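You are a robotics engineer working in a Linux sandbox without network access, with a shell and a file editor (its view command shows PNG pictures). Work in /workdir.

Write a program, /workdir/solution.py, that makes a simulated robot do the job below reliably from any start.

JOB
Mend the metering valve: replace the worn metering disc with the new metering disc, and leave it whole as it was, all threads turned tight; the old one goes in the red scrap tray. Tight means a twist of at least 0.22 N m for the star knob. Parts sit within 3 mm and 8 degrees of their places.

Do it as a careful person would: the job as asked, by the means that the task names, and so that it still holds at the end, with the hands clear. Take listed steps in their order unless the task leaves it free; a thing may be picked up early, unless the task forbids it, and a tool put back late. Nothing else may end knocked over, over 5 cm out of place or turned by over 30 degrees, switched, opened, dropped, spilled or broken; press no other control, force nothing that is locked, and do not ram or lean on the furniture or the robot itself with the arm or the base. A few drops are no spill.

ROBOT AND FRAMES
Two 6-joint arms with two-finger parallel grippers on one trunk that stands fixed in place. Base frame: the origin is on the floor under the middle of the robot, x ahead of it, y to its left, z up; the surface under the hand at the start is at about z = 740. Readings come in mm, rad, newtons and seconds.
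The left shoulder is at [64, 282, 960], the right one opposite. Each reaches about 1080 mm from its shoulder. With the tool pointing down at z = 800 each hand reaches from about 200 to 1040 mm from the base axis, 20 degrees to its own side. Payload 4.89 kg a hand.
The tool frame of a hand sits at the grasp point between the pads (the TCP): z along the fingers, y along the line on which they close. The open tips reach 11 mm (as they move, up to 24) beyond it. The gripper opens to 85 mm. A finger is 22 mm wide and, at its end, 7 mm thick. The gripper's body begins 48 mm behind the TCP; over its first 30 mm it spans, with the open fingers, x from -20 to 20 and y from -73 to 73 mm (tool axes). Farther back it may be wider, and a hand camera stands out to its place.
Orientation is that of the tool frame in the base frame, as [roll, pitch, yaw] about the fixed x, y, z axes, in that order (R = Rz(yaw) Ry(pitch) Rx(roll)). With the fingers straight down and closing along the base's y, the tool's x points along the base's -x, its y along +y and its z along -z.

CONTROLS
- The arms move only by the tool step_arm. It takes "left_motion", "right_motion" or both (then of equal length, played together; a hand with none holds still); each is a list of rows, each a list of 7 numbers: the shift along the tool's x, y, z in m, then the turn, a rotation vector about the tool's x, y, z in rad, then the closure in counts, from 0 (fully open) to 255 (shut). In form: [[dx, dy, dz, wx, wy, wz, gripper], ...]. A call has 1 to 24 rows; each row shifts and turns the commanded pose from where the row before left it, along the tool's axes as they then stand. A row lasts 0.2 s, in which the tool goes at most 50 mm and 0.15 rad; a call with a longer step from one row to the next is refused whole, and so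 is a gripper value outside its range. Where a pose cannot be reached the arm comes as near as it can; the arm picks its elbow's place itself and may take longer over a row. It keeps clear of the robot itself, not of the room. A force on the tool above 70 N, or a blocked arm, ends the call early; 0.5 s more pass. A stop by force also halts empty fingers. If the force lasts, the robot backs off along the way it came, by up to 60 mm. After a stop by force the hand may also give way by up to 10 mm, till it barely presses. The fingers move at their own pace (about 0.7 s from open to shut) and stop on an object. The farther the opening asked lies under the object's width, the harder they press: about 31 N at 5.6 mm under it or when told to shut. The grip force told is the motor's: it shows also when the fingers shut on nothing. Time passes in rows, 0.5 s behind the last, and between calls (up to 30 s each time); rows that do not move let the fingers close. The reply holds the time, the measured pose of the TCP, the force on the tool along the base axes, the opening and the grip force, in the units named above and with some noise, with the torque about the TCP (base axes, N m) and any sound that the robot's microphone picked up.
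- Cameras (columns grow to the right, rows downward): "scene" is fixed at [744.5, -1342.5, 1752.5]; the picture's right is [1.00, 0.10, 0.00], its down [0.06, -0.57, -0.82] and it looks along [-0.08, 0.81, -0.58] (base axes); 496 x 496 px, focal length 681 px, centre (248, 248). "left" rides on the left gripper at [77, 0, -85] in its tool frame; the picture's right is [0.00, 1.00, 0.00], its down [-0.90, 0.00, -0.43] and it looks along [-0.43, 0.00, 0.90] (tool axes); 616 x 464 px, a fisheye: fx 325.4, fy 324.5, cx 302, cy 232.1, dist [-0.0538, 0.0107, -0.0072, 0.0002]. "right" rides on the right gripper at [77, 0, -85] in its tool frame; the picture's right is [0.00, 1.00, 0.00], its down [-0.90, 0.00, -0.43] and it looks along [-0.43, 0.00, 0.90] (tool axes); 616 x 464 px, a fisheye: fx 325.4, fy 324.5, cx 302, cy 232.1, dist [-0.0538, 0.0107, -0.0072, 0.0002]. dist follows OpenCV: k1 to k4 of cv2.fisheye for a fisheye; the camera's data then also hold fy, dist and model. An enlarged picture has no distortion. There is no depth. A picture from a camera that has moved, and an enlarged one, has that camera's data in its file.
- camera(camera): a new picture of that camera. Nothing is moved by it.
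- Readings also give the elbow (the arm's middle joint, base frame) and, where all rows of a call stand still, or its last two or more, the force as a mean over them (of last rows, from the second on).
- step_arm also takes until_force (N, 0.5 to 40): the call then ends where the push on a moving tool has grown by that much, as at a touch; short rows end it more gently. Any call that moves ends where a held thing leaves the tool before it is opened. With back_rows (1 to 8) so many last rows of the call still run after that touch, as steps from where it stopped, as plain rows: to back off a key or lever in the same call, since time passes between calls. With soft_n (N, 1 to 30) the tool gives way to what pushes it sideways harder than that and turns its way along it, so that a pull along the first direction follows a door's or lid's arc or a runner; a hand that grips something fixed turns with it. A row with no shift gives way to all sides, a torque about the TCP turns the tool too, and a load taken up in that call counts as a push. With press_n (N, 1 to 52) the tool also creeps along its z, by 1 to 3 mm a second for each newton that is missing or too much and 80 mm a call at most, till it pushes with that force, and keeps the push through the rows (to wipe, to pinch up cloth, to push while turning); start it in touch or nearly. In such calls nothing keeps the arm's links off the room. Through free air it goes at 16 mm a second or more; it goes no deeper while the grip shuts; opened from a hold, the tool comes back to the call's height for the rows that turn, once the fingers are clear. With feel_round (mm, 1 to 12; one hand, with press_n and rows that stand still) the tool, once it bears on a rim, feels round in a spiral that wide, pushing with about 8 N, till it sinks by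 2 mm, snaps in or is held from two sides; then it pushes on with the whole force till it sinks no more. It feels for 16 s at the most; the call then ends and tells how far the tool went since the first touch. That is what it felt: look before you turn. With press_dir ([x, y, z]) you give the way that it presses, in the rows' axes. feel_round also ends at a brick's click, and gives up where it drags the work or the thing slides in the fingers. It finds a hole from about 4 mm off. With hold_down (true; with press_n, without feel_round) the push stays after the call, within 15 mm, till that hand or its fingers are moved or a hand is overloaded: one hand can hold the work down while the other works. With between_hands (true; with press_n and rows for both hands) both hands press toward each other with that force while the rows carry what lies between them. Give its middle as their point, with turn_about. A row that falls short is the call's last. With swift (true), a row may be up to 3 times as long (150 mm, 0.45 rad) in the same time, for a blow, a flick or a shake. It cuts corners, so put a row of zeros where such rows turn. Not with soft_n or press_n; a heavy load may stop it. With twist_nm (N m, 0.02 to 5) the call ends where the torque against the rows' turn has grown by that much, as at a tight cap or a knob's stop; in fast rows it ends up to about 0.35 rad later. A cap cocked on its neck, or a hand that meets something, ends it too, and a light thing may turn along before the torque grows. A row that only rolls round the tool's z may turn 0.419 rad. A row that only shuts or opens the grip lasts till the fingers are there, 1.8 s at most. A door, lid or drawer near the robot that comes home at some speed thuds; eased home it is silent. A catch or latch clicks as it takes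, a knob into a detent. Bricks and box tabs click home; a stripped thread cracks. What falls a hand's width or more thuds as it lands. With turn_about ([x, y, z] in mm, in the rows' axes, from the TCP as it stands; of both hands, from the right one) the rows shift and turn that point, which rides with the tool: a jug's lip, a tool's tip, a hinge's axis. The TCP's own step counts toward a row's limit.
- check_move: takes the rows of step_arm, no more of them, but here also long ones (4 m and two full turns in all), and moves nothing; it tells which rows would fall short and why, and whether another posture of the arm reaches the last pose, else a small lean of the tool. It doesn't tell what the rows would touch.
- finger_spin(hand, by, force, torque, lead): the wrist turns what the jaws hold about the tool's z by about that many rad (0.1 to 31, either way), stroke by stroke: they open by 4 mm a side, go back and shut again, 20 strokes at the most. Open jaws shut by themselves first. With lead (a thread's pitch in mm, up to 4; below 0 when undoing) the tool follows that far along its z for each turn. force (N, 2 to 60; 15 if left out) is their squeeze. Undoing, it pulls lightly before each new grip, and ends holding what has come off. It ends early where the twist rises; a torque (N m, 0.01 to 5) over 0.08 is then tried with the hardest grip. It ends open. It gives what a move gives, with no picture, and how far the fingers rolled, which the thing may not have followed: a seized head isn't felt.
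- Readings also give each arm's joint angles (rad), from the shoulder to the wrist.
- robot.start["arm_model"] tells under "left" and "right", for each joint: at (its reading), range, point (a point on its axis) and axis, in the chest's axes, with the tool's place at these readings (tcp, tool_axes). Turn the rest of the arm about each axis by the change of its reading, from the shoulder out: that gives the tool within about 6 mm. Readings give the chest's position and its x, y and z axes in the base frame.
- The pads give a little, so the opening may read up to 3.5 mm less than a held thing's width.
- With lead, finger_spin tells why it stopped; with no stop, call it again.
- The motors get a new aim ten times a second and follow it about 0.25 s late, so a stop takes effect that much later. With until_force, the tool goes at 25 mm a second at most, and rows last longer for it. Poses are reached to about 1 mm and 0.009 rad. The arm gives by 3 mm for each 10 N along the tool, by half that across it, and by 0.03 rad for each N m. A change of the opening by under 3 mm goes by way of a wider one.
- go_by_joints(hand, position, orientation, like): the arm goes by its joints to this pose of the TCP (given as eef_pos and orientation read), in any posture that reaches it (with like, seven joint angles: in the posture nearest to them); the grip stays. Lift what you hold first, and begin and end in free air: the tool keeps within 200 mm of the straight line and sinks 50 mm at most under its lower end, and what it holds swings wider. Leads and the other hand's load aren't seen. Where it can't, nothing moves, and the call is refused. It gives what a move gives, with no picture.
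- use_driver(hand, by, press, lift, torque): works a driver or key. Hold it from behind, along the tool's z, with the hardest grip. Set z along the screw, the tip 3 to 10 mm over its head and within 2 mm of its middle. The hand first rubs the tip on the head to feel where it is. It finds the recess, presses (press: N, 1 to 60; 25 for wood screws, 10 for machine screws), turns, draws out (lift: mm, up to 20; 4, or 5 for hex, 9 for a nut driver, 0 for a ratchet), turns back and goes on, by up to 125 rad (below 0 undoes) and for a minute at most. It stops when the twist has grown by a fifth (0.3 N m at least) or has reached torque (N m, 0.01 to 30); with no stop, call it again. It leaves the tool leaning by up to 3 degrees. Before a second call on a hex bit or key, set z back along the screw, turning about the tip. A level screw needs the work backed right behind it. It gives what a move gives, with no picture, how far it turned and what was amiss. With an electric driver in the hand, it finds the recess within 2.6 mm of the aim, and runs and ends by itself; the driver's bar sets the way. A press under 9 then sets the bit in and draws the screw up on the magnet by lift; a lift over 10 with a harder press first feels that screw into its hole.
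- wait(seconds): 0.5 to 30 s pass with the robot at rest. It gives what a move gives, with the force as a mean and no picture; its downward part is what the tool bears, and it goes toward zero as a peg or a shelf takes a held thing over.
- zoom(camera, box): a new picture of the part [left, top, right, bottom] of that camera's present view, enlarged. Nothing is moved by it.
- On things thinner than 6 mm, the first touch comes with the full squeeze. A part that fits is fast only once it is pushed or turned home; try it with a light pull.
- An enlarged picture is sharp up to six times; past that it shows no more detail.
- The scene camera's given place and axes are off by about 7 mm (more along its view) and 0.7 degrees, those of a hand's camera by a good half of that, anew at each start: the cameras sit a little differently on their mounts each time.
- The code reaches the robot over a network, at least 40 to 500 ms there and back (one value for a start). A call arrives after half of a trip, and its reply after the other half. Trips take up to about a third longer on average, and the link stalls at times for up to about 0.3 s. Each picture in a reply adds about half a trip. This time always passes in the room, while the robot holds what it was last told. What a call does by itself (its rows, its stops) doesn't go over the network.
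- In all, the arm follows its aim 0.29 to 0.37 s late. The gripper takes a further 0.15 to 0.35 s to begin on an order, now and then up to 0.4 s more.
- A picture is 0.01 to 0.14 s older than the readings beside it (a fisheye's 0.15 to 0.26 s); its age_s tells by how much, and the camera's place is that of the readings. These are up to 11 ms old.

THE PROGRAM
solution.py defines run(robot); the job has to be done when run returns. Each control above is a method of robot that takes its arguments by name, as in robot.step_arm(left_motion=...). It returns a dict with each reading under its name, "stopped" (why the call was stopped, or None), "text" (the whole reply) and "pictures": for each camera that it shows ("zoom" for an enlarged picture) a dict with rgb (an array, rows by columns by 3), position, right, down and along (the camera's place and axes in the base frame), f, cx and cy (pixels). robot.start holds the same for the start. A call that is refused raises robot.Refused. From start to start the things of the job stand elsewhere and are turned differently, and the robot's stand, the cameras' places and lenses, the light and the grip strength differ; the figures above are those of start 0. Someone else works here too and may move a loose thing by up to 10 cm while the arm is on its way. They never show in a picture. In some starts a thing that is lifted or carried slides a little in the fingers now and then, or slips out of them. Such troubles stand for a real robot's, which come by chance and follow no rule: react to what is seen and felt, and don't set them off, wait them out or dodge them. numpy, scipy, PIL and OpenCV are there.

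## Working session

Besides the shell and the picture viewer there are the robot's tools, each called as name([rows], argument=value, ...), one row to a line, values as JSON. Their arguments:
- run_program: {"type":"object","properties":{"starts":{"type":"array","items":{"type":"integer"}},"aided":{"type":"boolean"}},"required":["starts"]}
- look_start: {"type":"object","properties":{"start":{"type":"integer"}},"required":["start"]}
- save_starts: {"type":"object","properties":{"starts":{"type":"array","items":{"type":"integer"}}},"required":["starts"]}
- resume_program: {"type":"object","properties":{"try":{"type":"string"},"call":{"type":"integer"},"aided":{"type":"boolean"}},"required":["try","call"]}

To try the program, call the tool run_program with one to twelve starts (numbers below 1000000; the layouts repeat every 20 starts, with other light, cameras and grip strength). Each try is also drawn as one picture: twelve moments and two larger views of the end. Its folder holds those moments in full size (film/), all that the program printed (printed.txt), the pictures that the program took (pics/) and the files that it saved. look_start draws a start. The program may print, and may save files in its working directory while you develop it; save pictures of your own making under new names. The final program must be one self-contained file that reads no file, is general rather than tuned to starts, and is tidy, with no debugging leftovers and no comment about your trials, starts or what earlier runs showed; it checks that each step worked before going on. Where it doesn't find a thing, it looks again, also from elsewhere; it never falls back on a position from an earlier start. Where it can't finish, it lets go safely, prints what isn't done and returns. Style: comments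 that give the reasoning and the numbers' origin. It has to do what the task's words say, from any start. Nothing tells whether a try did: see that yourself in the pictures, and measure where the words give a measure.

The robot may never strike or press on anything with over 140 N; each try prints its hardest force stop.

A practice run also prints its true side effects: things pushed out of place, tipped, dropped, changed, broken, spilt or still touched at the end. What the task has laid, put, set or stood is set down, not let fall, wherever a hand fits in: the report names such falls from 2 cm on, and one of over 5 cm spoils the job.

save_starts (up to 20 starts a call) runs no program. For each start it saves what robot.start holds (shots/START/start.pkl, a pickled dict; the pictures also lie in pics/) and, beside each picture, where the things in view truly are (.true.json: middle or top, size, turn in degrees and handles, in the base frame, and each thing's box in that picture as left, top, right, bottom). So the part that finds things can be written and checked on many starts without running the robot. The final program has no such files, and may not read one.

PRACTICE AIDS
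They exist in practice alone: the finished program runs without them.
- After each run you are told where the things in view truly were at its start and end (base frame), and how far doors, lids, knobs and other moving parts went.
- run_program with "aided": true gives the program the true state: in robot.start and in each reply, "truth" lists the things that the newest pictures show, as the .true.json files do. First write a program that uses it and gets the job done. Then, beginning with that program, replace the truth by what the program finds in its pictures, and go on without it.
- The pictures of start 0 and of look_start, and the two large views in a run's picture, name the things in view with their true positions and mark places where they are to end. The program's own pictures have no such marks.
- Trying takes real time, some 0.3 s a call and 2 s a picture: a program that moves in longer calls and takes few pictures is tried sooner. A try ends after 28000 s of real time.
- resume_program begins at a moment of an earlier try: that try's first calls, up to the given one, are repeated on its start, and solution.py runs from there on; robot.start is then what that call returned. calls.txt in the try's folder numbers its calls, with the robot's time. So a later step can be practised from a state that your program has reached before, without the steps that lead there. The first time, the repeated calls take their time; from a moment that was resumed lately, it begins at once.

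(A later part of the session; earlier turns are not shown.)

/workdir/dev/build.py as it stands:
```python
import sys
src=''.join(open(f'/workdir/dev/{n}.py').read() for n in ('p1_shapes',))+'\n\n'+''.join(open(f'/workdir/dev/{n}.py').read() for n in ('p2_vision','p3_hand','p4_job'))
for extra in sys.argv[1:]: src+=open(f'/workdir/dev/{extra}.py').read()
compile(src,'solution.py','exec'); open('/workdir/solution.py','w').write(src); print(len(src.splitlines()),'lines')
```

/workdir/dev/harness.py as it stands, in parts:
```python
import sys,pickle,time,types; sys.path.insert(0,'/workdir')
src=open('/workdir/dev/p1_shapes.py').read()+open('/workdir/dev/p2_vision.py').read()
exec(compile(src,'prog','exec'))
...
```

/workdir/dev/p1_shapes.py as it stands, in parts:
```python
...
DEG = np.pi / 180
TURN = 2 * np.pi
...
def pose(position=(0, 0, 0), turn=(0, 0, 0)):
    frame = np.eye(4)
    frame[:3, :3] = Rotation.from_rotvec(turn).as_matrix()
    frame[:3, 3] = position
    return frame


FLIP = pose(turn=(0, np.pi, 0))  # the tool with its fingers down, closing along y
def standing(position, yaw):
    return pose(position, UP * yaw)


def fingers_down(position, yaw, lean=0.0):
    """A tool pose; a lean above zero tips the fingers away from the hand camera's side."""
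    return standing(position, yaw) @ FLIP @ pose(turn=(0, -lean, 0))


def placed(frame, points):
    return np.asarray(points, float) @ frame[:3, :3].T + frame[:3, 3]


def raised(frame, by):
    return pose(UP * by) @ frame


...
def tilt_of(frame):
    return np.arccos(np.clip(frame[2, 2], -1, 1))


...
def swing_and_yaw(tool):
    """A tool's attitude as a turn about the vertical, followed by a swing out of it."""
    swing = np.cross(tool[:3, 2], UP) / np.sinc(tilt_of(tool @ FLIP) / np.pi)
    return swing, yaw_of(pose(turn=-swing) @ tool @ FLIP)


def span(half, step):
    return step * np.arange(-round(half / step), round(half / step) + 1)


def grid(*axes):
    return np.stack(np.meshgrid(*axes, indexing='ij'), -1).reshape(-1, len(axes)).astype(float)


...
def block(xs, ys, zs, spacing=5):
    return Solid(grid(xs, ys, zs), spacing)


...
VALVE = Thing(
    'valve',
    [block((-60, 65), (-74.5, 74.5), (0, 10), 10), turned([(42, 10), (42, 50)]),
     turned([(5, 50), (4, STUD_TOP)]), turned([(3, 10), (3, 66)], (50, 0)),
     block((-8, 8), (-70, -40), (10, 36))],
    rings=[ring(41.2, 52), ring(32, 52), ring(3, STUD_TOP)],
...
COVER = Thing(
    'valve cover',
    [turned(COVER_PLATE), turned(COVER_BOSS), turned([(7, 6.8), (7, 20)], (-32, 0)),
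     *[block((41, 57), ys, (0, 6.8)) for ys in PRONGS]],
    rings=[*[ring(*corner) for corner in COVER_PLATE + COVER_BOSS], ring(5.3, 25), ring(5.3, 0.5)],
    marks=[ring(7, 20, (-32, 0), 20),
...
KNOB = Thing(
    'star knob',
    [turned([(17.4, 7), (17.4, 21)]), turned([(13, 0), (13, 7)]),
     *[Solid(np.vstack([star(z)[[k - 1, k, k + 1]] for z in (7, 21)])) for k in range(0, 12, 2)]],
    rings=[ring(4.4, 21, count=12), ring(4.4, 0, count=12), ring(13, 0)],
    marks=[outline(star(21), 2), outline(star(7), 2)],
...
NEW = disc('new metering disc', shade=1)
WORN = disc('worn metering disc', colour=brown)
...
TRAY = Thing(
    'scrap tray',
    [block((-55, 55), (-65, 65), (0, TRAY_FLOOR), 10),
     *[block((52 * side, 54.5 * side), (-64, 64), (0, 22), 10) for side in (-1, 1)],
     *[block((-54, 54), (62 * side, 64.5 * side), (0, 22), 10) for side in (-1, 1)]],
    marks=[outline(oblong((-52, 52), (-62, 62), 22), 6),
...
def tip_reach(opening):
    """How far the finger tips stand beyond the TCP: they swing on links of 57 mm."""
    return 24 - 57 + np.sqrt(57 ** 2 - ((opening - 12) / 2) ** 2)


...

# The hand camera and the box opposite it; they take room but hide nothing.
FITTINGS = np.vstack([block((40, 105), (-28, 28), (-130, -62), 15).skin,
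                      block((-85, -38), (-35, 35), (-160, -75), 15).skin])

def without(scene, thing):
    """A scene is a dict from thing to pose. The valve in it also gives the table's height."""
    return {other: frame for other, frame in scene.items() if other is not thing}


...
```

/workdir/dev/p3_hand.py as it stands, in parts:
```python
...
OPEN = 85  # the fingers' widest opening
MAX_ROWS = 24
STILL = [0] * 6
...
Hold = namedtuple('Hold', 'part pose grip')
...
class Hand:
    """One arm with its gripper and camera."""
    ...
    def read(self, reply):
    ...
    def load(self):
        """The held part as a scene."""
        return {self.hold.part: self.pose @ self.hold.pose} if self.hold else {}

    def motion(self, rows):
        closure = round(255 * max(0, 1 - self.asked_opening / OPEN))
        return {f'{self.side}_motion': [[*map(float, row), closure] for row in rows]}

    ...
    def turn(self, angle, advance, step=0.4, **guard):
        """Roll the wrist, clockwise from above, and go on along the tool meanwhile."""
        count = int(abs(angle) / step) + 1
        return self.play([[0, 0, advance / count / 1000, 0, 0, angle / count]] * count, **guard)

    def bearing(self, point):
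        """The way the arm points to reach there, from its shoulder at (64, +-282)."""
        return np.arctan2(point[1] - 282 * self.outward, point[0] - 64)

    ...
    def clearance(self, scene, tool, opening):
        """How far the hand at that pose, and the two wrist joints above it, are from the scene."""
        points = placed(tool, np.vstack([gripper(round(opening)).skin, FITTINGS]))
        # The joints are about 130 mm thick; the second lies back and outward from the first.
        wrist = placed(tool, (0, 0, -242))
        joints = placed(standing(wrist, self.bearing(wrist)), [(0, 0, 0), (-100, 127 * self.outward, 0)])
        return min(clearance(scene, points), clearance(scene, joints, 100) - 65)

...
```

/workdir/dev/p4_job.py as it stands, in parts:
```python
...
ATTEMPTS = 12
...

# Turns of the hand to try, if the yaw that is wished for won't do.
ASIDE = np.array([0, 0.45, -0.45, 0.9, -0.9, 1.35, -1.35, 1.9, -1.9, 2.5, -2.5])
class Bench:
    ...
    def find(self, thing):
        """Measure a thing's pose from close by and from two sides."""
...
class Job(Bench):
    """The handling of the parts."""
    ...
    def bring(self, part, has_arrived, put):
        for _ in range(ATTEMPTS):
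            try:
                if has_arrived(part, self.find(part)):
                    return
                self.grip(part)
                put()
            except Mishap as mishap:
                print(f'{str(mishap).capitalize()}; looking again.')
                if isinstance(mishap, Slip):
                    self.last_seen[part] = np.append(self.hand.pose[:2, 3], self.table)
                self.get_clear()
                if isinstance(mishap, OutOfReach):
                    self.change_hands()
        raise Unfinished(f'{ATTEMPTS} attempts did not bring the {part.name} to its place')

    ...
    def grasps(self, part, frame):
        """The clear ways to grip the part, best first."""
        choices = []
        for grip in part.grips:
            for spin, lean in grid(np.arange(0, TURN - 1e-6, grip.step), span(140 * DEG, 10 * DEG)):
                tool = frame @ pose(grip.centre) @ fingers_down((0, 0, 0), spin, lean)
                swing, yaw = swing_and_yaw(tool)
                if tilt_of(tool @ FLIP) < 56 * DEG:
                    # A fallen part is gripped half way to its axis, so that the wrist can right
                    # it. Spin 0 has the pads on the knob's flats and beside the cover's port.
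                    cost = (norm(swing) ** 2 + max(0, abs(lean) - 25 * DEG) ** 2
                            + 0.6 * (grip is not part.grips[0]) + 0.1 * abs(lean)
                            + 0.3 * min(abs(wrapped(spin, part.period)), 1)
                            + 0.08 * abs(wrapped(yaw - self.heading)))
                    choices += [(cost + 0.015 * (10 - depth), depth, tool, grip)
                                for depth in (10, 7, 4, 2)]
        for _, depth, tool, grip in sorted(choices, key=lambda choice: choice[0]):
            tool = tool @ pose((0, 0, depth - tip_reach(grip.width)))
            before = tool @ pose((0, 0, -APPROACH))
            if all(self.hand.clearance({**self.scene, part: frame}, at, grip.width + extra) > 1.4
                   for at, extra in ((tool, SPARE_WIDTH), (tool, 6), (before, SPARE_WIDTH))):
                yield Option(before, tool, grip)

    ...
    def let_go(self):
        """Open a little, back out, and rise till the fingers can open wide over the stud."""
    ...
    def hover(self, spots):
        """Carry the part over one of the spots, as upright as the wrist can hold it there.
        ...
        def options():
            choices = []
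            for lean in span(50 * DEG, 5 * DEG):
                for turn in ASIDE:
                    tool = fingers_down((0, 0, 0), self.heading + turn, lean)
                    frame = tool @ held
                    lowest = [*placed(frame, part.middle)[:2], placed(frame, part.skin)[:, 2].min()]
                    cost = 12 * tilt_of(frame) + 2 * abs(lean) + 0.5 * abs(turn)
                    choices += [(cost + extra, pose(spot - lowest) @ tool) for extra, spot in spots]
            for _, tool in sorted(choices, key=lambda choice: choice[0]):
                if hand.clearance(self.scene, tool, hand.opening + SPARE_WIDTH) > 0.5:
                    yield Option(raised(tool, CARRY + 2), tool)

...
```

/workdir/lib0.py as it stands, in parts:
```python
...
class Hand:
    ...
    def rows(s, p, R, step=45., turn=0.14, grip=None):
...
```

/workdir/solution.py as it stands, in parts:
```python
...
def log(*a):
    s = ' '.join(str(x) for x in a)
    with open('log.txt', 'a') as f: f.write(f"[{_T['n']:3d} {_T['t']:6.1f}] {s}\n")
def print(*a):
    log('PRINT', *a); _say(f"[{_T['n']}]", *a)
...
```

View /workdir/tmp/a.png

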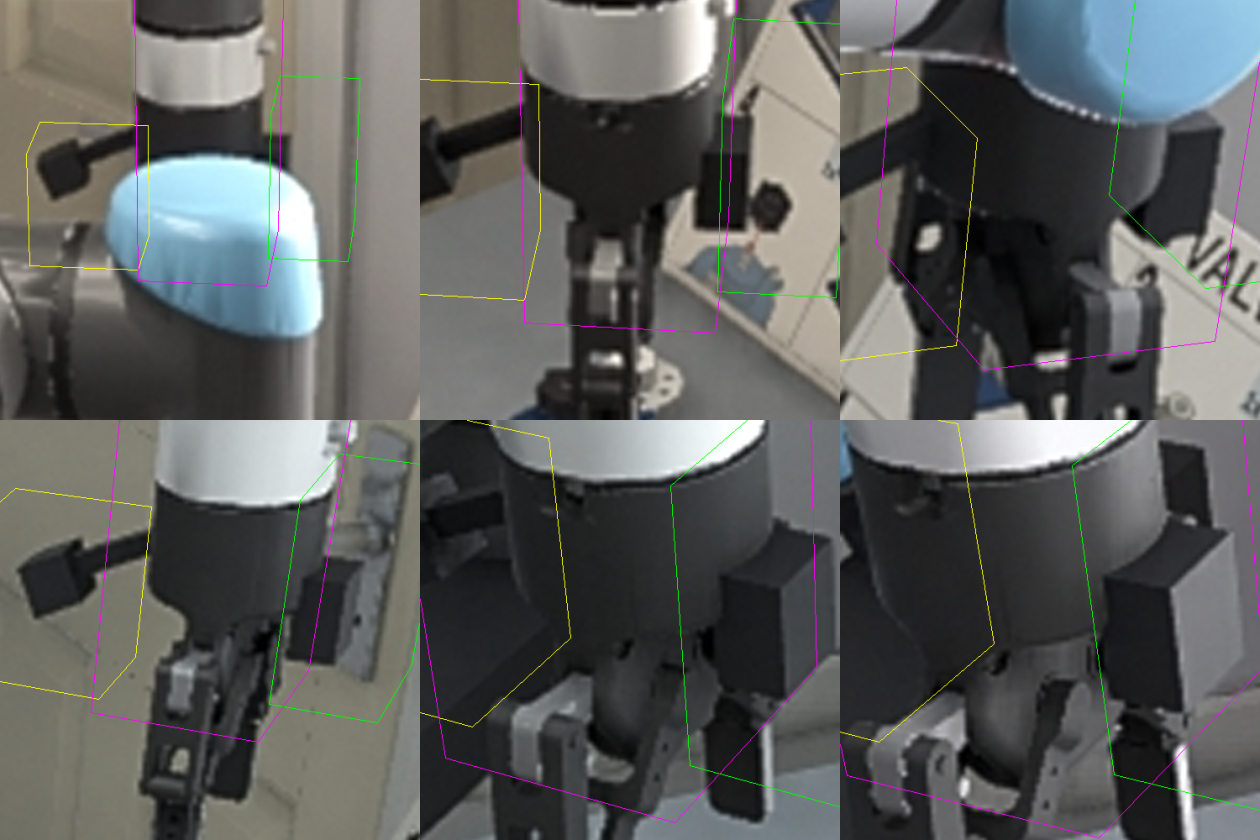

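```bash
cd /workdir && python - <<'E'
import re
def sub(f,a,b,n=1):
    s=open(f).read(); assert s.count(a)>=1,(f,a); open(f,'w').write(s.replace(a,b,n))
p1,p3,p4='dev/p1_shapes.py','dev/p3_hand.py','dev/p4_job.py'
sub(p1,"""# The hand camera and the box opposite it; they take room but hide nothing.
FITTINGS = np.vstack([block((40, 105), (-28, 28), (-130, -62), 15).skin,
                      block((-85, -38), (-35, 35), (-160, -75), 15).skin])""",
"""# The hand camera and the box opposite it, with 10 mm to spare; they take room but hide nothing.
FITTINGS = np.vstack([block((40, 105), (-28, 28), (-130, -65), 15).skin,
                      block((-65, -38), (-35, 35), (-160, -75), 15).skin])""")
sub(p3,"""        # The joints are about 130 mm thick; the second lies back and outward from the first.
        wrist = placed(tool, (0, 0, -242))
        joints = placed(standing(wrist, self.bearing(wrist)), [(0, 0, 0), (-100, 127 * self.outward, 0)])
""","""        # From the arm's model: the second joint lies back and outward from the first, and both
        # are about 130 mm thick.
        wrist = placed(tool, (0, 0, -242))
        left = standing(wrist, self.bearing(wrist))[:3, 1]
        back = np.cross(left, tool[:3, 2])
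        joints = np.array([wrist, wrist + 100 * back / norm(back) + 127 * self.outward * left])
""")
sub(p4,"""            for spin, lean in grid(np.arange(0, TURN - 1e-6, grip.step), span(140 * DEG, 10 * DEG)):
                tool = frame @ pose(grip.centre) @ fingers_down((0, 0, 0), spin, lean)
                swing, yaw = swing_and_yaw(tool)
                if tilt_of(tool @ FLIP) < 56 * DEG:
""","""            for spin, lean in grid(np.arange(0, TURN - 1e-6, grip.step), span(np.pi, 10 * DEG)):
                tool = frame @ pose(grip.centre) @ fingers_down((0, 0, 0), spin, lean)
                if tilt_of(tool @ FLIP) < 62 * DEG:
                    swing, yaw = swing_and_yaw(tool)
""")
sub(p4,"""                    choices += [(cost + 0.015 * (10 - depth), depth, tool, grip)
                                for depth in (10, 7, 4, 2)]
        for _, depth, tool, grip in sorted(choices, key=lambda choice: choice[0]):
            tool = tool @ pose((0, 0, depth - tip_reach(grip.width)))
""","""                    choices += [(cost + 0.015 * (10 - depth) + 0.025 * abs(aside), tool, grip,
                                 (aside, 0, depth - tip_reach(grip.width))) for aside, depth in BITES]
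        for _, tool, grip, bite in sorted(choices, key=lambda choice: choice[0]):
            tool = tool @ pose(bite)
""")
sub(p4,"""# Turns of the hand to try,""","""# Where a grip's centre may lie on the pads: off their middle line, and behind their tips.
# Leaning fingers reach a low part only with a corner.
BITES = [(0, 10), (0, 7), (0, 4), (0, 2), (8, 7), (-8, 7), (8, 4), (-8, 4)]

# Turns of the hand to try,""")
sub(p4,"for lean in span(50 * DEG, 5 * DEG):","for lean in span(70 * DEG, 5 * DEG):")
sub(p4,"""        for _ in range(ATTEMPTS):
            try:
                if has_arrived(part, self.find(part)):
                    return
                self.grip(part)
                put()
            except Mishap as mishap:
                print(f'{str(mishap).capitalize()}; looking again.')
                if isinstance(mishap, Slip):
                    self.last_seen[part] = np.append(self.hand.pose[:2, 3], self.table)
""","""        fell = False  # a part that fell into its place is set down properly all the same
        for _ in range(ATTEMPTS):
            try:
                if has_arrived(part, self.find(part)) and not (fell and put != self.lay_aside):
                    return
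                self.grip(part)
                put()
                fell = False
            except Mishap as mishap:
                print(f'{str(mishap).capitalize()}; looking again.')
                if isinstance(mishap, Slip):
                    self.last_seen[part] = np.append(self.hand.pose[:2, 3], self.table)
                    fell = True
""")
E
cat > dev/drops.py <<'E'


# ---- forced drops and undo-twist test (dev only) ----
_CAP = 2100
_D = {'armed': False, 'first': True}
_bring = Job.bring
def _b(self, part, *a):
    _D['armed'] = True
    _D.setdefault('rng', np.random.default_rng(int(abs(self.hand.robot.start['left_eef_pos'][0]) * 1000 + abs(self.hand.robot.start['right_eef_pos'][1]) * 10)))
    return _bring(self, part, *a)
Job.bring = _b
_play = Hand.play
def _pl(self, rows, **guard):
    far = sum(norm(r[:3]) for r in rows) > 0.09
    if not (_D['armed'] and self.hold and far and not guard): return _play(self, rows, **guard)
    _D['armed'] = False; rows = rows[:MAX_ROWS]
    k = int(_D['rng'].integers(0, max(1, len(rows) - 4)))
    m = self.motion(rows); key = next(iter(m))
    for r in m[key][k:]: r[6] = round(255 * (1 - (self.opening + 12) / OPEN))
    log('FORCED DROP', self.hold.part.name, 'row', k, 'of', len(rows))
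    self.read(self.robot.step_arm(**m)); self.told_opening = -1
    return _play(self, [STILL] * 3)
Hand.play = _pl
def _undo(self):
    tw = []
    for _ in range(9):
        self.hand.turn(-3 * DEG, 0); tw.append(round(float(self.hand.twist), 2))
    print('undo twists', tw)
_unscrew = Job.unscrew
def _u(self):
    if _D['first']: _D['first'] = False; _undo(self)
    return _unscrew(self)
Job.unscrew = _u
_work = Job.work
def _w(self):
    _work(self); self.grip(KNOB); _undo(self); self.let_go()
Job.work = _w
E
python dev/build.py hooks drops && python - <<'E'
exec(open('/workdir/solution.py').read().split('# ---- development hooks')[0])
import pickle,time,types
class R: start=pickle.load(open('/workdir/shots/9/start.pkl','rb'))
j=Job(R); j.hand=j.spare
V=standing((601,78,740),45*DEG)
j.scene={VALVE:V,COVER:raised(V,52),TRAY:standing((720,-70,740),49*DEG),NEW:standing((409,118,740),0)}
def lying(part,xy,tilt,yaw):
    F=standing((*xy,0),yaw)@pose(turn=(0,tilt,0)); F[2,3]=740-placed(F,part.skin)[:,2].min(); return F
for part,tilt in [(KNOB,180),(KNOB,90),(WORN,180),(WORN,132),(WORN,90),(COVER,180)]:
  for xy,yaw in [((559,-17),0.3),((480,20),2.)]:
    sc=dict(j.scene); F=lying(part,xy,tilt*DEG,yaw); j.scene={**sc,part:F}
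    t=time.time(); o=next(j.grasps(part,F),None); t=time.time()-t
    if o is None: print(part.name,tilt,xy,'none',t); j.scene=sc; continue
    j.hand.hold=Hold(part,inv(o.end)@F,o.grip); j.scene=without(sc,part)
    j.go=lambda opts,p: next(opts)
    T=j.hover([(0,np.array([500,0,740.]))])
    print(part.name,tilt,xy,f'{t:.1f}s grip {o.grip.width} tooltilt {tilt_of(o.end@FLIP)/DEG:.0f} centre in tool',placed(j.hand.hold.pose,o.grip.centre).round(1),f'-> tooltilt {tilt_of(T@FLIP)/DEG:.0f} part tilt {tilt_of(T@j.hand.hold.pose)/DEG:.0f}')
    j.hand.hold=None; j.scene=sc
E
```

```text
1564 lines
star knob 180 (559, -17) 0.3s grip 39 tooltilt 60 centre in tool [-8.  -0.  18.4] -> tooltilt 40 part tilt 80
star knob 180 (480, 20) 0.3s grip 39 tooltilt 60 centre in tool [-8.   0.  18.4] -> tooltilt 40 part tilt 80
star knob 90 (559, -17) 0.1s grip 39 tooltilt 20 centre in tool [-8.   0.  15.4] -> tooltilt 40 part tilt 30
star knob 90 (480, 20) 0.0s grip 39 tooltilt 30 centre in tool [ 0.   0.  12.4] -> tooltilt 40 part tilt 20
worn metering disc 180 (559, -17) 1.1s grip 60 tooltilt 60 centre in tool [ 0.  -0.  11.7] -> tooltilt 45 part tilt 75
worn metering disc 180 (480, 20) 1.0s grip 60 tooltilt 60 centre in tool [0.  0.  8.7] -> tooltilt 45 part tilt 75
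worn metering disc 132 (559, -17) 0.8s grip 60 tooltilt 50 centre in tool [ 0.   0.  14.7] -> tooltilt 45 part tilt 45
worn metering disc 132 (480, 20) 0.3s grip 28 tooltilt 32 centre in tool [ 8.  -0.  19.4] -> tooltilt 55 part tilt 45
worn metering disc 90 (559, -17) 0.3s grip 28 tooltilt 25 centre in tool [ 8.  -0.  16.4] -> tooltilt 50 part tilt 20
worn metering disc 90 (480, 20) 0.1s grip 28 tooltilt 30 centre in tool [ 8.  -0.  16.4] -> tooltilt 50 part tilt 10
valve cover 180 (559, -17) 1.3s grip 17.6 tooltilt 60 centre in tool [-0.  -0.  19.9] -> tooltilt 70 part tilt 50
valve cover 180 (480, 20) 1.2s grip 17.6 tooltilt 60 centre in tool [-0.   0.  19.9] -> tooltilt 70 part tilt 50
```

```bash
cd /workdir && sed -i 's/max(0, abs(lean) - 25 \* DEG) \*\* 2/max(0, abs(lean + 10 * DEG) - 25 * DEG) ** 2/' dev/p4_job.py && python dev/build.py hooks drops
```

```text
1564 lines
```

run_program(starts=[9,6,7,10,11,12,13,14,15,16,17,18], aided=true)

```text
start 9: the program ran to its end; ended at 1088 s after 453 calls; force stops 0; side effects: none; picture: runs/016_start9/film.png
truly, at the start (base frame, mm): new metering disc middle [409.0, 118.0, 756.0], turned 139.0 degrees; valve cover middle [606.0, 83.0, 804.0], turned -45.0 degrees; star knob middle [601.0, 78.0, 827.0], turned -45.0 degrees; scrap top [720.0, -70.0, 744.0], turned -41.0 degrees; valve leaflet middle [757.0, 328.0, 873.0], turned -34.0 degrees; red scrap tray middle [720.0, -70.0, 751.0], turned -41.0 degrees
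truly, at the end (base frame, mm): new metering disc middle [601.0, 77.0, 792.0], turned 136.0 degrees; valve cover middle [416.0, 141.0, 752.0], turned 137.0 degrees; star knob middle [539.0, -36.0, 750.0], turned -21.0 degrees; worn metering disc middle [731.0, -79.0, 760.0], turned -44.0 degrees; scrap top [730.0, -79.0, 744.0], turned -44.0 degrees
truly, parts that move: door lever turns from 0 (shut) to 40 (open) degrees: -0 at the start, -0 to -0 on the way, -0 at the end; brown mailer left inner wall turns from 90 (shut) to 0 (open) degrees: 0 at the start, 0 to 0 on the way, 0 at the end; brown mailer left wall top turns from 90 (shut) to 0 (open) degrees: 0 at the start, 0 to 0 on the way, 0 at the end
[53] undo twists [0.0, -0.14, -0.1, -0.07, -0.07, -0.06, -0.01, -0.03, -0.05]
[83] The star knob slipped out of the fingers; looking again.
[104] The star knob did not meet the ground where it should; looking again.
[132] The valve cover slipped out of the fingers; looking again.
[164] The worn metering disc slipped out of the fingers; looking again.
[219] The new metering disc slipped out of the fingers; looking again.
[267] The valve cover slipped out of the fingers; looking again.
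[346] The valve cover is no longer where it was; looking again.
[451] Giving up: 12 attempts did not bring the valve cover to its place. Not done: put the cover on; turn the star knob tight
calls 453 sim 1088s real 1546s

start 6: the program ran to its end; ended at 1121 s after 488 calls; force stops 0; side effects: none; picture: runs/016_start6/film.png
truly, at the start (base frame, mm): new metering disc middle [618.0, 138.0, 756.0], turned 52.0 degrees; valve cover middle [488.0, 30.0, 804.0], turned -90.0 degrees; star knob middle [480.0, 30.0, 827.0], turned -90.0 degrees; scrap top [408.0, -117.0, 744.0], turned -108.0 degrees; address label middle [531.0, -460.0, 815.0], turned -90.0 degrees; label feeder middle [576.0, -460.0, 777.0], turned -90.0 degrees; valve leaflet middle [781.0, 53.0, 873.0], turned -91.0 degrees; red scrap tray middle [408.0, -117.0, 751.0], turned -108.0 degrees
truly, at the end (base frame, mm): valve cover middle [487.0, 30.0, 804.0], turned -90.0 degrees; star knob middle [480.0, 30.0, 827.0], turned 60.0 degrees; worn metering disc middle [406.0, -122.0, 760.0], turned -45.0 degrees; scrap top [406.0, -122.0, 744.0], turned -109.0 degrees; address label middle [531.0, -460.0, 815.0], turned -90.0 degrees; brown mailer left inner wall middle [390.0, -561.0, 741.0], turned to 0.0 degrees (shut 90.0, open 0.0); brown mailer left wall top middle [390.0, -595.0, 741.0], turned to 0.0 degrees (shut 90.0, open 0.0); brown mailer left outer wall middle [390.0, -630.0, 741.0], turned to -0.0 degrees (shut 90.0, open 0.0); brown mailer left back ear middle [477.0, -640.0, 741.0], turned to 0.0 degrees (shut 90.0, open 0.0); label feeder middle [576.0, -460.0, 777.0], turned -90.0 degrees; brown mailer left front ear middle [303.0, -640.0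, 741.0], turned to -0.0 degrees (shut 90.0, open 0.0); brown mailer left lid wing middle [565.0, -650.0, 741.0], turned to 0.0 degrees (shut 90.0, open 0.0); brown mailer middle [390.0, -750.0, 741.0], turned -90.0 degrees; brown mailer back wall middle [478.0, -750.0, 741.0], turned to -0.0 degrees (shut 90.0, open 0.0); brown mailer front wall middle [302.0, -750.0, 741.0], turned to 0.0 degrees (shut 90.0, open 0.0); brown mailer lid middle [564.0, -750.0, 741.0], turned to -0.0 degrees (shut 90.0, open 0.0)
truly, parts that move: brown mailer left inner wall turns from 90 (shut) to 0 (open) degrees: 0 at the start, 0 to 0 on the way, 0 at the end; brown mailer left wall top turns from 90 (shut) to 0 (open) degrees: 0 at the start, 0 to 0 on the way, 0 at the end; brown mailer left outer wall turns from 90 (shut) to 0 (open) degrees: -0 at the start, -0 to -0 on the way, -0 at the end; brown mailer left back ear turns from 90 (shut) to 0 (open) degrees: 0 at the start, 0 to 0 on the way, 0 at the end; brown mailer left front ear turns from 90 (shut) to 0 (open) degrees: -0 at the start, -0 to -0 on the way, -0 at the end; brown mailer left lid wing turns from 90 (shut) to 0 (open) degrees: 0 at the start, 0 to 0 on the way, 0 at the end; brown mailer back wall turns from 90 (shut) to 0 (open) degrees: -0 at the start, -0 to -0 on the way, -0 at the end; brown mailer front wall turns from 90 (shut) to 0 (open) degrees: 0 at the start, 0 to 0 on the way, 0 at the end
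[53] undo twists [-0.11, -0.07, -0.07, -0.07, -0.03, -0.02, -0.04, -0.04, -0.11]
[83] The star knob slipped out of the fingers; looking again.
[141] The valve cover slipped out of the fingers; looking again.
[173] The worn metering disc slipped out of the fingers; looking again.
[200] The scrap tray is no longer where it was; looking again.
[259] The new metering disc slipped out of the fingers; looking again.
[306] The valve cover slipped out of the fingers; looking again.
[347] The star knob is no longer where it was; looking again.
[367] The star knob slipped out of the fingers; looking again.
[485] undo twists [-0.53, -0.24, -0.39, -0.33, -0.08, -0.18, -0.13, -0.13, -0.03]
[486] The new disc is in, the valve is closed and the worn disc is in the scrap tray.
calls 488 sim 1121s real 1455s

start 7: the program ran to its end; ended at 950 s after 480 calls; force stops 0; side effects: none; picture: runs/016_start7/film.png
truly, at the start (base frame, mm): new metering disc middle [531.0, 181.0, 756.0], turned -135.0 degrees; valve cover middle [438.0, -20.0, 804.0], turned -90.0 degrees; star knob middle [430.0, -20.0, 827.0], turned -90.0 degrees; scrap top [452.0, -193.0, 744.0], turned -67.0 degrees; valve leaflet middle [679.0, -112.0, 873.0], turned -82.0 degrees; red scrap tray middle [452.0, -193.0, 751.0], turned -67.0 degrees; address label middle [481.0, -510.0, 815.0], turned -90.0 degrees; label feeder middle [526.0, -510.0, 777.0], turned -90.0 degrees; door lever middle [922.0, 511.0, 1021.0], turned to -0.0 degrees (shut 0.0, open 40.0)
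truly, at the end (base frame, mm): new metering disc middle [430.0, -20.0, 792.0], turned -136.0 degrees; valve cover middle [437.0, -20.0, 804.0], turned -89.0 degrees; star knob middle [430.0, -20.0, 827.0], turned 115.0 degrees; worn metering disc middle [461.0, -202.0, 760.0], turned -112.0 degrees; scrap top [453.0, -195.0, 744.0], turned -67.0 degrees; address label middle [481.0, -510.0, 815.0], turned -90.0 degrees; label feeder middle [526.0, -510.0, 777.0], turned -90.0 degrees; brown mailer left inner wall middle [340.0, -611.0, 741.0], turned to 0.0 degrees (shut 90.0, open 0.0); brown mailer left wall top middle [340.0, -645.0, 741.0], turned to 0.0 degrees (shut 90.0, open 0.0); brown mailer left back ear middle [427.0, -690.0, 741.0], turned to 0.0 degrees (shut 90.0, open 0.0); brown mailer left outer wall middle [340.0, -680.0, 741.0], turned to -0.0 degrees (shut 90.0, open 0.0); brown mailer left lid wing middle [515.0, -700.0, 741.0], turned to 0.0 degrees (shut 90.0, open 0.0); brown mailer left front ear middle [253.0, -690.0, 741.0], turned to -0.0 degrees (shut 90.0, open 0.0); brown mailer back wall middle [428.0, -800.0, 741.0], turned to -0.0 degrees (shut 90.0, open 0.0); brown mailer middle [340.0, -800.0, 741.0], turned -90.0 degrees; brown mailer lid middle [514.0, -800.0, 741.0], turned to -0.0 degrees (shut 90.0, open 0.0)
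truly, parts that move: door lever turns from 0 (shut) to 40 (open) degrees: -0 at the start, -0 to -0 on the way, -0 at the end; brown mailer left inner wall turns from 90 (shut) to 0 (open) degrees: 0 at the start, 0 to 0 on the way, 0 at the end; brown mailer left wall top turns from 90 (shut) to 0 (open) degrees: 0 at the start, 0 to 0 on the way, 0 at the end; brown mailer left back ear turns from 90 (shut) to 0 (open) degrees: 0 at the start, 0 to 0 on the way, 0 at the end; brown mailer left outer wall turns from 90 (shut) to 0 (open) degrees: -0 at the start, -0 to -0 on the way, -0 at the end; brown mailer left lid wing turns from 90 (shut) to 0 (open) degrees: 0 at the start, 0 to 0 on the way, 0 at the end; brown mailer back wall turns from 90 (shut) to 0 (open) degrees: -0 at the start, -0 to -0 on the way, -0 at the end; brown mailer lid turns from 90 (shut) to 0 (open) degrees: -0 at the start, -0 to -0 on the way, -0 at the end
[52] undo twists [-0.1, -0.05, -0.05, -0.01, -0.02, -0.01, -0.04, -0.02, -0.0]
[83] The star knob slipped out of the fingers; looking again.
[125] The valve cover slipped out of the fingers; looking again.
[173] The worn metering disc slipped out of the fingers; looking again.
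[195] The fingers met something on their way to the worn metering disc; looking again.
[249] The new metering disc slipped out of the fingers; looking again.
[263] The new metering disc is no longer where it was; looking again.
[309] The valve cover slipped out of the fingers; looking again.
[354] The star knob slipped out of the fingers; looking again.
[477] undo twists [-0.05, -0.06, -0.39, -0.4, -0.27, -0.23, -0.21, -0.15, -0.08]
[478] The new disc is in, the valve is closed and the worn disc is in the scrap tray.
calls 480 sim 950s real 1354s

start 10: the program ran to its end; ended at 702 s after 719 calls; force stops 0; side effects: mv knob on the floor; picture: runs/016_start10/film.png
truly, at the start (base frame, mm): new metering disc middle [613.0, 182.0, 756.0], turned 111.0 degrees; valve cover middle [488.0, 30.0, 804.0], turned -90.0 degrees; star knob middle [480.0, 30.0, 827.0], turned -90.0 degrees; scrap top [400.0, -172.0, 744.0], turned -94.0 degrees; valve leaflet middle [694.0, -100.0, 873.0], turned -93.0 degrees; address label middle [531.0, -460.0, 815.0], turned -90.0 degrees; label feeder middle [576.0, -460.0, 777.0], turned -90.0 degrees; door lever middle [972.0, 561.0, 1021.0], turned to -0.0 degrees (shut 0.0, open 40.0); red scrap tray middle [400.0, -172.0, 751.0], turned -94.0 degrees
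truly, at the end (base frame, mm): new metering disc middle [613.0, 182.0, 756.0], turned 111.0 degrees; valve cover middle [487.0, 30.0, 804.0], turned -90.0 degrees; scrap top [400.0, -172.0, 744.0], turned -94.0 degrees; address label middle [531.0, -460.0, 815.0], turned -90.0 degrees; brown mailer left inner wall middle [390.0, -561.0, 741.0], turned to 0.0 degrees (shut 90.0, open 0.0); brown mailer left wall top middle [390.0, -595.0, 741.0], turned to 0.0 degrees (shut 90.0, open 0.0); brown mailer left outer wall middle [390.0, -630.0, 741.0], turned to -0.0 degrees (shut 90.0, open 0.0); brown mailer left back ear middle [477.0, -640.0, 741.0], turned to 0.0 degrees (shut 90.0, open 0.0); label feeder middle [576.0, -460.0, 777.0], turned -90.0 degrees; brown mailer left front ear middle [303.0, -640.0, 741.0], turned to -0.0 degrees (shut 90.0, open 0.0); brown mailer left lid wing middle [565.0, -650.0, 741.0], turned to 0.0 degrees (shut 90.0, open 0.0); brown mailer middle [390.0, -750.0, 741.0], turned -90.0 degrees; brown mailer back wall middle [478.0, -750.0, 741.0], turned to -0.0 degrees (shut 90.0, open 0.0); brown mailer front wall middle [302.0, -750.0, 741.0], turned to 0.0 degrees (shut 90.0, open 0.0); brown mailer lid middle [564.0, -750.0, 741.0], turned to -0.0 degrees (shut 90.0, open 0.0)
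truly, parts that move: door lever turns from 0 (shut) to 40 (open) degrees: -0 at the start, -0 to -0 on the way, -0 at the end; brown mailer left inner wall turns from 90 (shut) to 0 (open) degrees: 0 at the start, 0 to 0 on the way, 0 at the end; brown mailer left wall top turns from 90 (shut) to 0 (open) degrees: 0 at the start, 0 to 0 on the way, 0 at the end; brown mailer left outer wall turns from 90 (shut) to 0 (open) degrees: -0 at the start, -0 to -0 on the way, -0 at the end; brown mailer left back ear turns from 90 (shut) to 0 (open) degrees: 0 at the start, 0 to 0 on the way, 0 at the end; brown mailer left front ear turns from 90 (shut) to 0 (open) degrees: -0 at the start, -0 to -0 on the way, -0 at the end; brown mailer left lid wing turns from 90 (shut) to 0 (open) degrees: 0 at the start, 0 to 0 on the way, 0 at the end; brown mailer back wall turns from 90 (shut) to 0 (open) degrees: -0 at the start, -0 to -0 on the way, -0 at the end
[52] undo twists [-0.13, -0.12, -0.04, -0.04, -0.05, -0.03, -0.07, -0.06, -0.09]
[82] The star knob slipped out of the fingers; looking again.
[97] The star knob is no longer where it was; looking again.
[210] The star knob is no longer where it was; looking again.
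[341] The star knob is no longer where it was; looking again.
[450] The arm fell short of the place to look; looking again.
[485] The star knob is no longer where it was; looking again.
[500] The star knob is no longer where it was; looking again.
[522] The star knob is no longer where it was; looking again.
[544] The star knob is no longer where it was; looking again.
[565] The star knob is no longer where it was; looking again.
[575] The arm fell short of the place to look; looking again.
[715] The star knob is no longer where it was; looking again.
[716] Giving up: 12 attempts did not bring the star knob to its place. Not done: take the star knob off; take the cover off; put the worn disc in the scrap tray; put the new disc in; put the cover on; turn the star knob tight
calls 719 sim 702s real 1155s

start 11: the program ran to its end; ended at 422 s after 404 calls; force stops 0; side effects: none; picture: runs/016_start11/film.png
truly, at the start (base frame, mm): new metering disc middle [585.0, 250.0, 756.0], turned 130.0 degrees; valve cover middle [606.0, 83.0, 804.0], turned -45.0 degrees; star knob middle [601.0, 78.0, 827.0], turned -45.0 degrees; scrap top [749.0, 1.0, 744.0], turned -16.0 degrees; valve leaflet middle [771.0, 299.0, 873.0], turned -51.0 degrees; red scrap tray middle [749.0, 1.0, 751.0], turned -16.0 degrees
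truly, at the end (base frame, mm): new metering disc middle [585.0, 250.0, 756.0], turned 130.0 degrees; valve cover middle [606.0, 83.0, 804.0], turned -45.0 degrees; star knob middle [129.0, -108.0, 64.0], turned 64.0 degrees; scrap top [749.0, 1.0, 744.0], turned -16.0 degrees; door lever middle [573.0, 801.0, 1021.0], turned to -0.0 degrees (shut 0.0, open 40.0)
truly, parts that move: door lever turns from 0 (shut) to 40 (open) degrees: -0 at the start, -0 to -0 on the way, -0 at the end; brown mailer left inner wall turns from 90 (shut) to 0 (open) degrees: 0 at the start, 0 to 0 on the way, 0 at the end; brown mailer left back ear turns from 90 (shut) to 0 (open) degrees: 0 at the start, 0 to 0 on the way, 0 at the end; brown mailer left wall top turns from 90 (shut) to 0 (open) degrees: 0 at the start, 0 to 0 on the way, 0 at the end; brown mailer left lid wing turns from 90 (shut) to 0 (open) degrees: 0 at the start, 0 to 0 on the way, 0 at the end; brown mailer left outer wall turns from 90 (shut) to 0 (open) degrees: -0 at the start, -0 to -0 on the way, -0 at the end; brown mailer left front ear turns from 90 (shut) to 0 (open) degrees: -0 at the start, -0 to -0 on the way, -0 at the end; brown mailer back wall turns from 90 (shut) to 0 (open) degrees: -0 at the start, -0 to -0 on the way, -0 at the end
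[53] undo twists [-0.13, -0.12, -0.05, -0.06, -0.03, -0.04, -0.07, -0.05, -0.03]
[83] The star knob slipped out of the fingers; looking again.
[98] The star knob is no longer where it was; looking again.
[121] The star knob is no longer where it was; looking again.
[161] The star knob is no longer where it was; looking again.
[245] The arm fell short of the place to grip the star knob; looking again.
[364] The left arm has no clear way to look; looking again.
[400] The arm fell short of the place to grip the star knob; looking again.
[401] Giving up: the arm was stopped: stopped in row 4 (right hand): the held thing left the tool; the commanded pose is now the measured one. Not done: take the star knob off; take the cover off; put the worn disc in the scrap tray; put the new disc in; put the cover on; turn the star knob tight
calls 404 sim 422s real 756s

start 12: the program ran to its end; ended at 832 s after 407 calls; force stops 0; side effects: none; picture: runs/016_start12/film.png
truly, at the start (base frame, mm): new metering disc middle [494.0, 83.0, 756.0], turned -30.0 degrees; valve cover middle [642.0, 118.0, 804.0], turned -45.0 degrees; star knob middle [636.0, 113.0, 827.0], turned -45.0 degrees; scrap top [824.0, 10.0, 744.0], turned -82.0 degrees; valve leaflet middle [701.0, 329.0, 873.0], turned -42.0 degrees; door lever middle [609.0, 837.0, 1021.0], turned to -0.0 degrees (shut 0.0, open 40.0)
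truly, at the end (base frame, mm): new metering disc middle [637.0, 113.0, 792.0], turned -43.0 degrees; valve cover middle [641.0, 118.0, 804.0], turned -45.0 degrees; star knob middle [636.0, 113.0, 827.0], turned -18.0 degrees; worn metering disc middle [825.0, 8.0, 760.0], turned 1.0 degrees; scrap top [827.0, 7.0, 744.0], turned -80.0 degrees; door lever middle [609.0, 837.0, 1021.0], turned to -0.0 degrees (shut 0.0, open 40.0)
truly, parts that move: door lever turns from 0 (shut) to 40 (open) degrees: -0 at the start, -0 to -0 on the way, -0 at the end; brown mailer left inner wall turns from 90 (shut) to 0 (open) degrees: 0 at the start, 0 to 0 on the way, 0 at the end; brown mailer left wall top turns from 90 (shut) to 0 (open) degrees: 0 at the start, 0 to 0 on the way, 0 at the end; brown mailer left outer wall turns from 90 (shut) to 0 (open) degrees: -0 at the start, -0 to -0 on the way, -0 at the end
[55] undo twists [-0.11, -0.05, -0.02, -0.04, -0.06, -0.06, -0.02, -0.01, -0.03]
[85] The star knob slipped out of the fingers; looking again.
[111] The valve cover slipped out of the fingers; looking again.
[159] The worn metering disc slipped out of the fingers; looking again.
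[214] The new metering disc slipped out of the fingers; looking again.
[271] The valve cover slipped out of the fingers; looking again.
[317] The star knob slipped out of the fingers; looking again.
[404] undo twists [-0.12, -0.23, -0.36, -0.28, -0.29, -0.28, -0.1, -0.2, -0.12]
[405] The new disc is in, the valve is closed and the worn disc is in the scrap tray.
calls 407 sim 832s real 1238s

start 13: the program ran to its end; ended at 673 s after 323 calls; force stops 0; side effects: none; picture: runs/016_start13/film.png
truly, at the start (base frame, mm): new metering disc middle [450.0, 170.0, 756.0], turned -132.0 degrees; valve cover middle [606.0, 83.0, 804.0], turned -45.0 degrees; star knob middle [601.0, 78.0, 827.0], turned -45.0 degrees; scrap top [750.0, -58.0, 744.0], turned -73.0 degrees; valve leaflet middle [753.0, 260.0, 873.0], turned -52.0 degrees; red scrap tray middle [750.0, -58.0, 751.0], turned -73.0 degrees; address label middle [983.0, -233.0, 815.0], turned -45.0 degrees; door lever middle [573.0, 801.0, 1021.0], turned to -0.0 degrees (shut 0.0, open 40.0)
truly, at the end (base frame, mm): new metering disc middle [450.0, 170.0, 756.0], turned -132.0 degrees; valve cover middle [573.0, 214.0, 752.0], turned -45.0 degrees; star knob middle [536.0, -39.0, 750.0], turned -127.0 degrees; worn metering disc middle [601.0, 78.0, 792.0], turned -45.0 degrees; scrap top [750.0, -58.0, 744.0], turned -73.0 degrees; door lever middle [573.0, 801.0, 1021.0], turned to -0.0 degrees (shut 0.0, open 40.0)
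truly, parts that move: door lever turns from 0 (shut) to 40 (open) degrees: -0 at the start, -0 to -0 on the way, -0 at the end
[53] undo twists [-0.09, -0.12, -0.04, -0.06, -0.03, -0.02, -0.06, -0.02, -0.02]
[82] The star knob slipped out of the fingers; looking again.
[140] The valve cover slipped out of the fingers; looking again.
[321] Giving up: 12 attempts did not bring the valve cover to its place. Not done: take the cover off; put the worn disc in the scrap tray; put the new disc in; put the cover on; turn the star knob tight
calls 323 sim 673s real 893s

start 14: the program ran to its end; ended at 992 s after 445 calls; force stops 0; side effects: none; picture: runs/016_start14/film.png
truly, at the start (base frame, mm): new metering disc middle [395.0, 186.0, 756.0], turned -56.0 degrees; valve cover middle [438.0, -20.0, 804.0], turned -90.0 degrees; star knob middle [430.0, -20.0, 827.0], turned -90.0 degrees; scrap top [348.0, -210.0, 744.0], turned -123.0 degrees; valve leaflet middle [631.0, -60.0, 873.0], turned -92.0 degrees; address label middle [481.0, -510.0, 815.0], turned -90.0 degrees; label feeder middle [526.0, -510.0, 777.0], turned -90.0 degrees; red scrap tray middle [348.0, -210.0, 751.0], turned -123.0 degrees; door lever middle [922.0, 511.0, 1021.0], turned to -0.0 degrees (shut 0.0, open 40.0)
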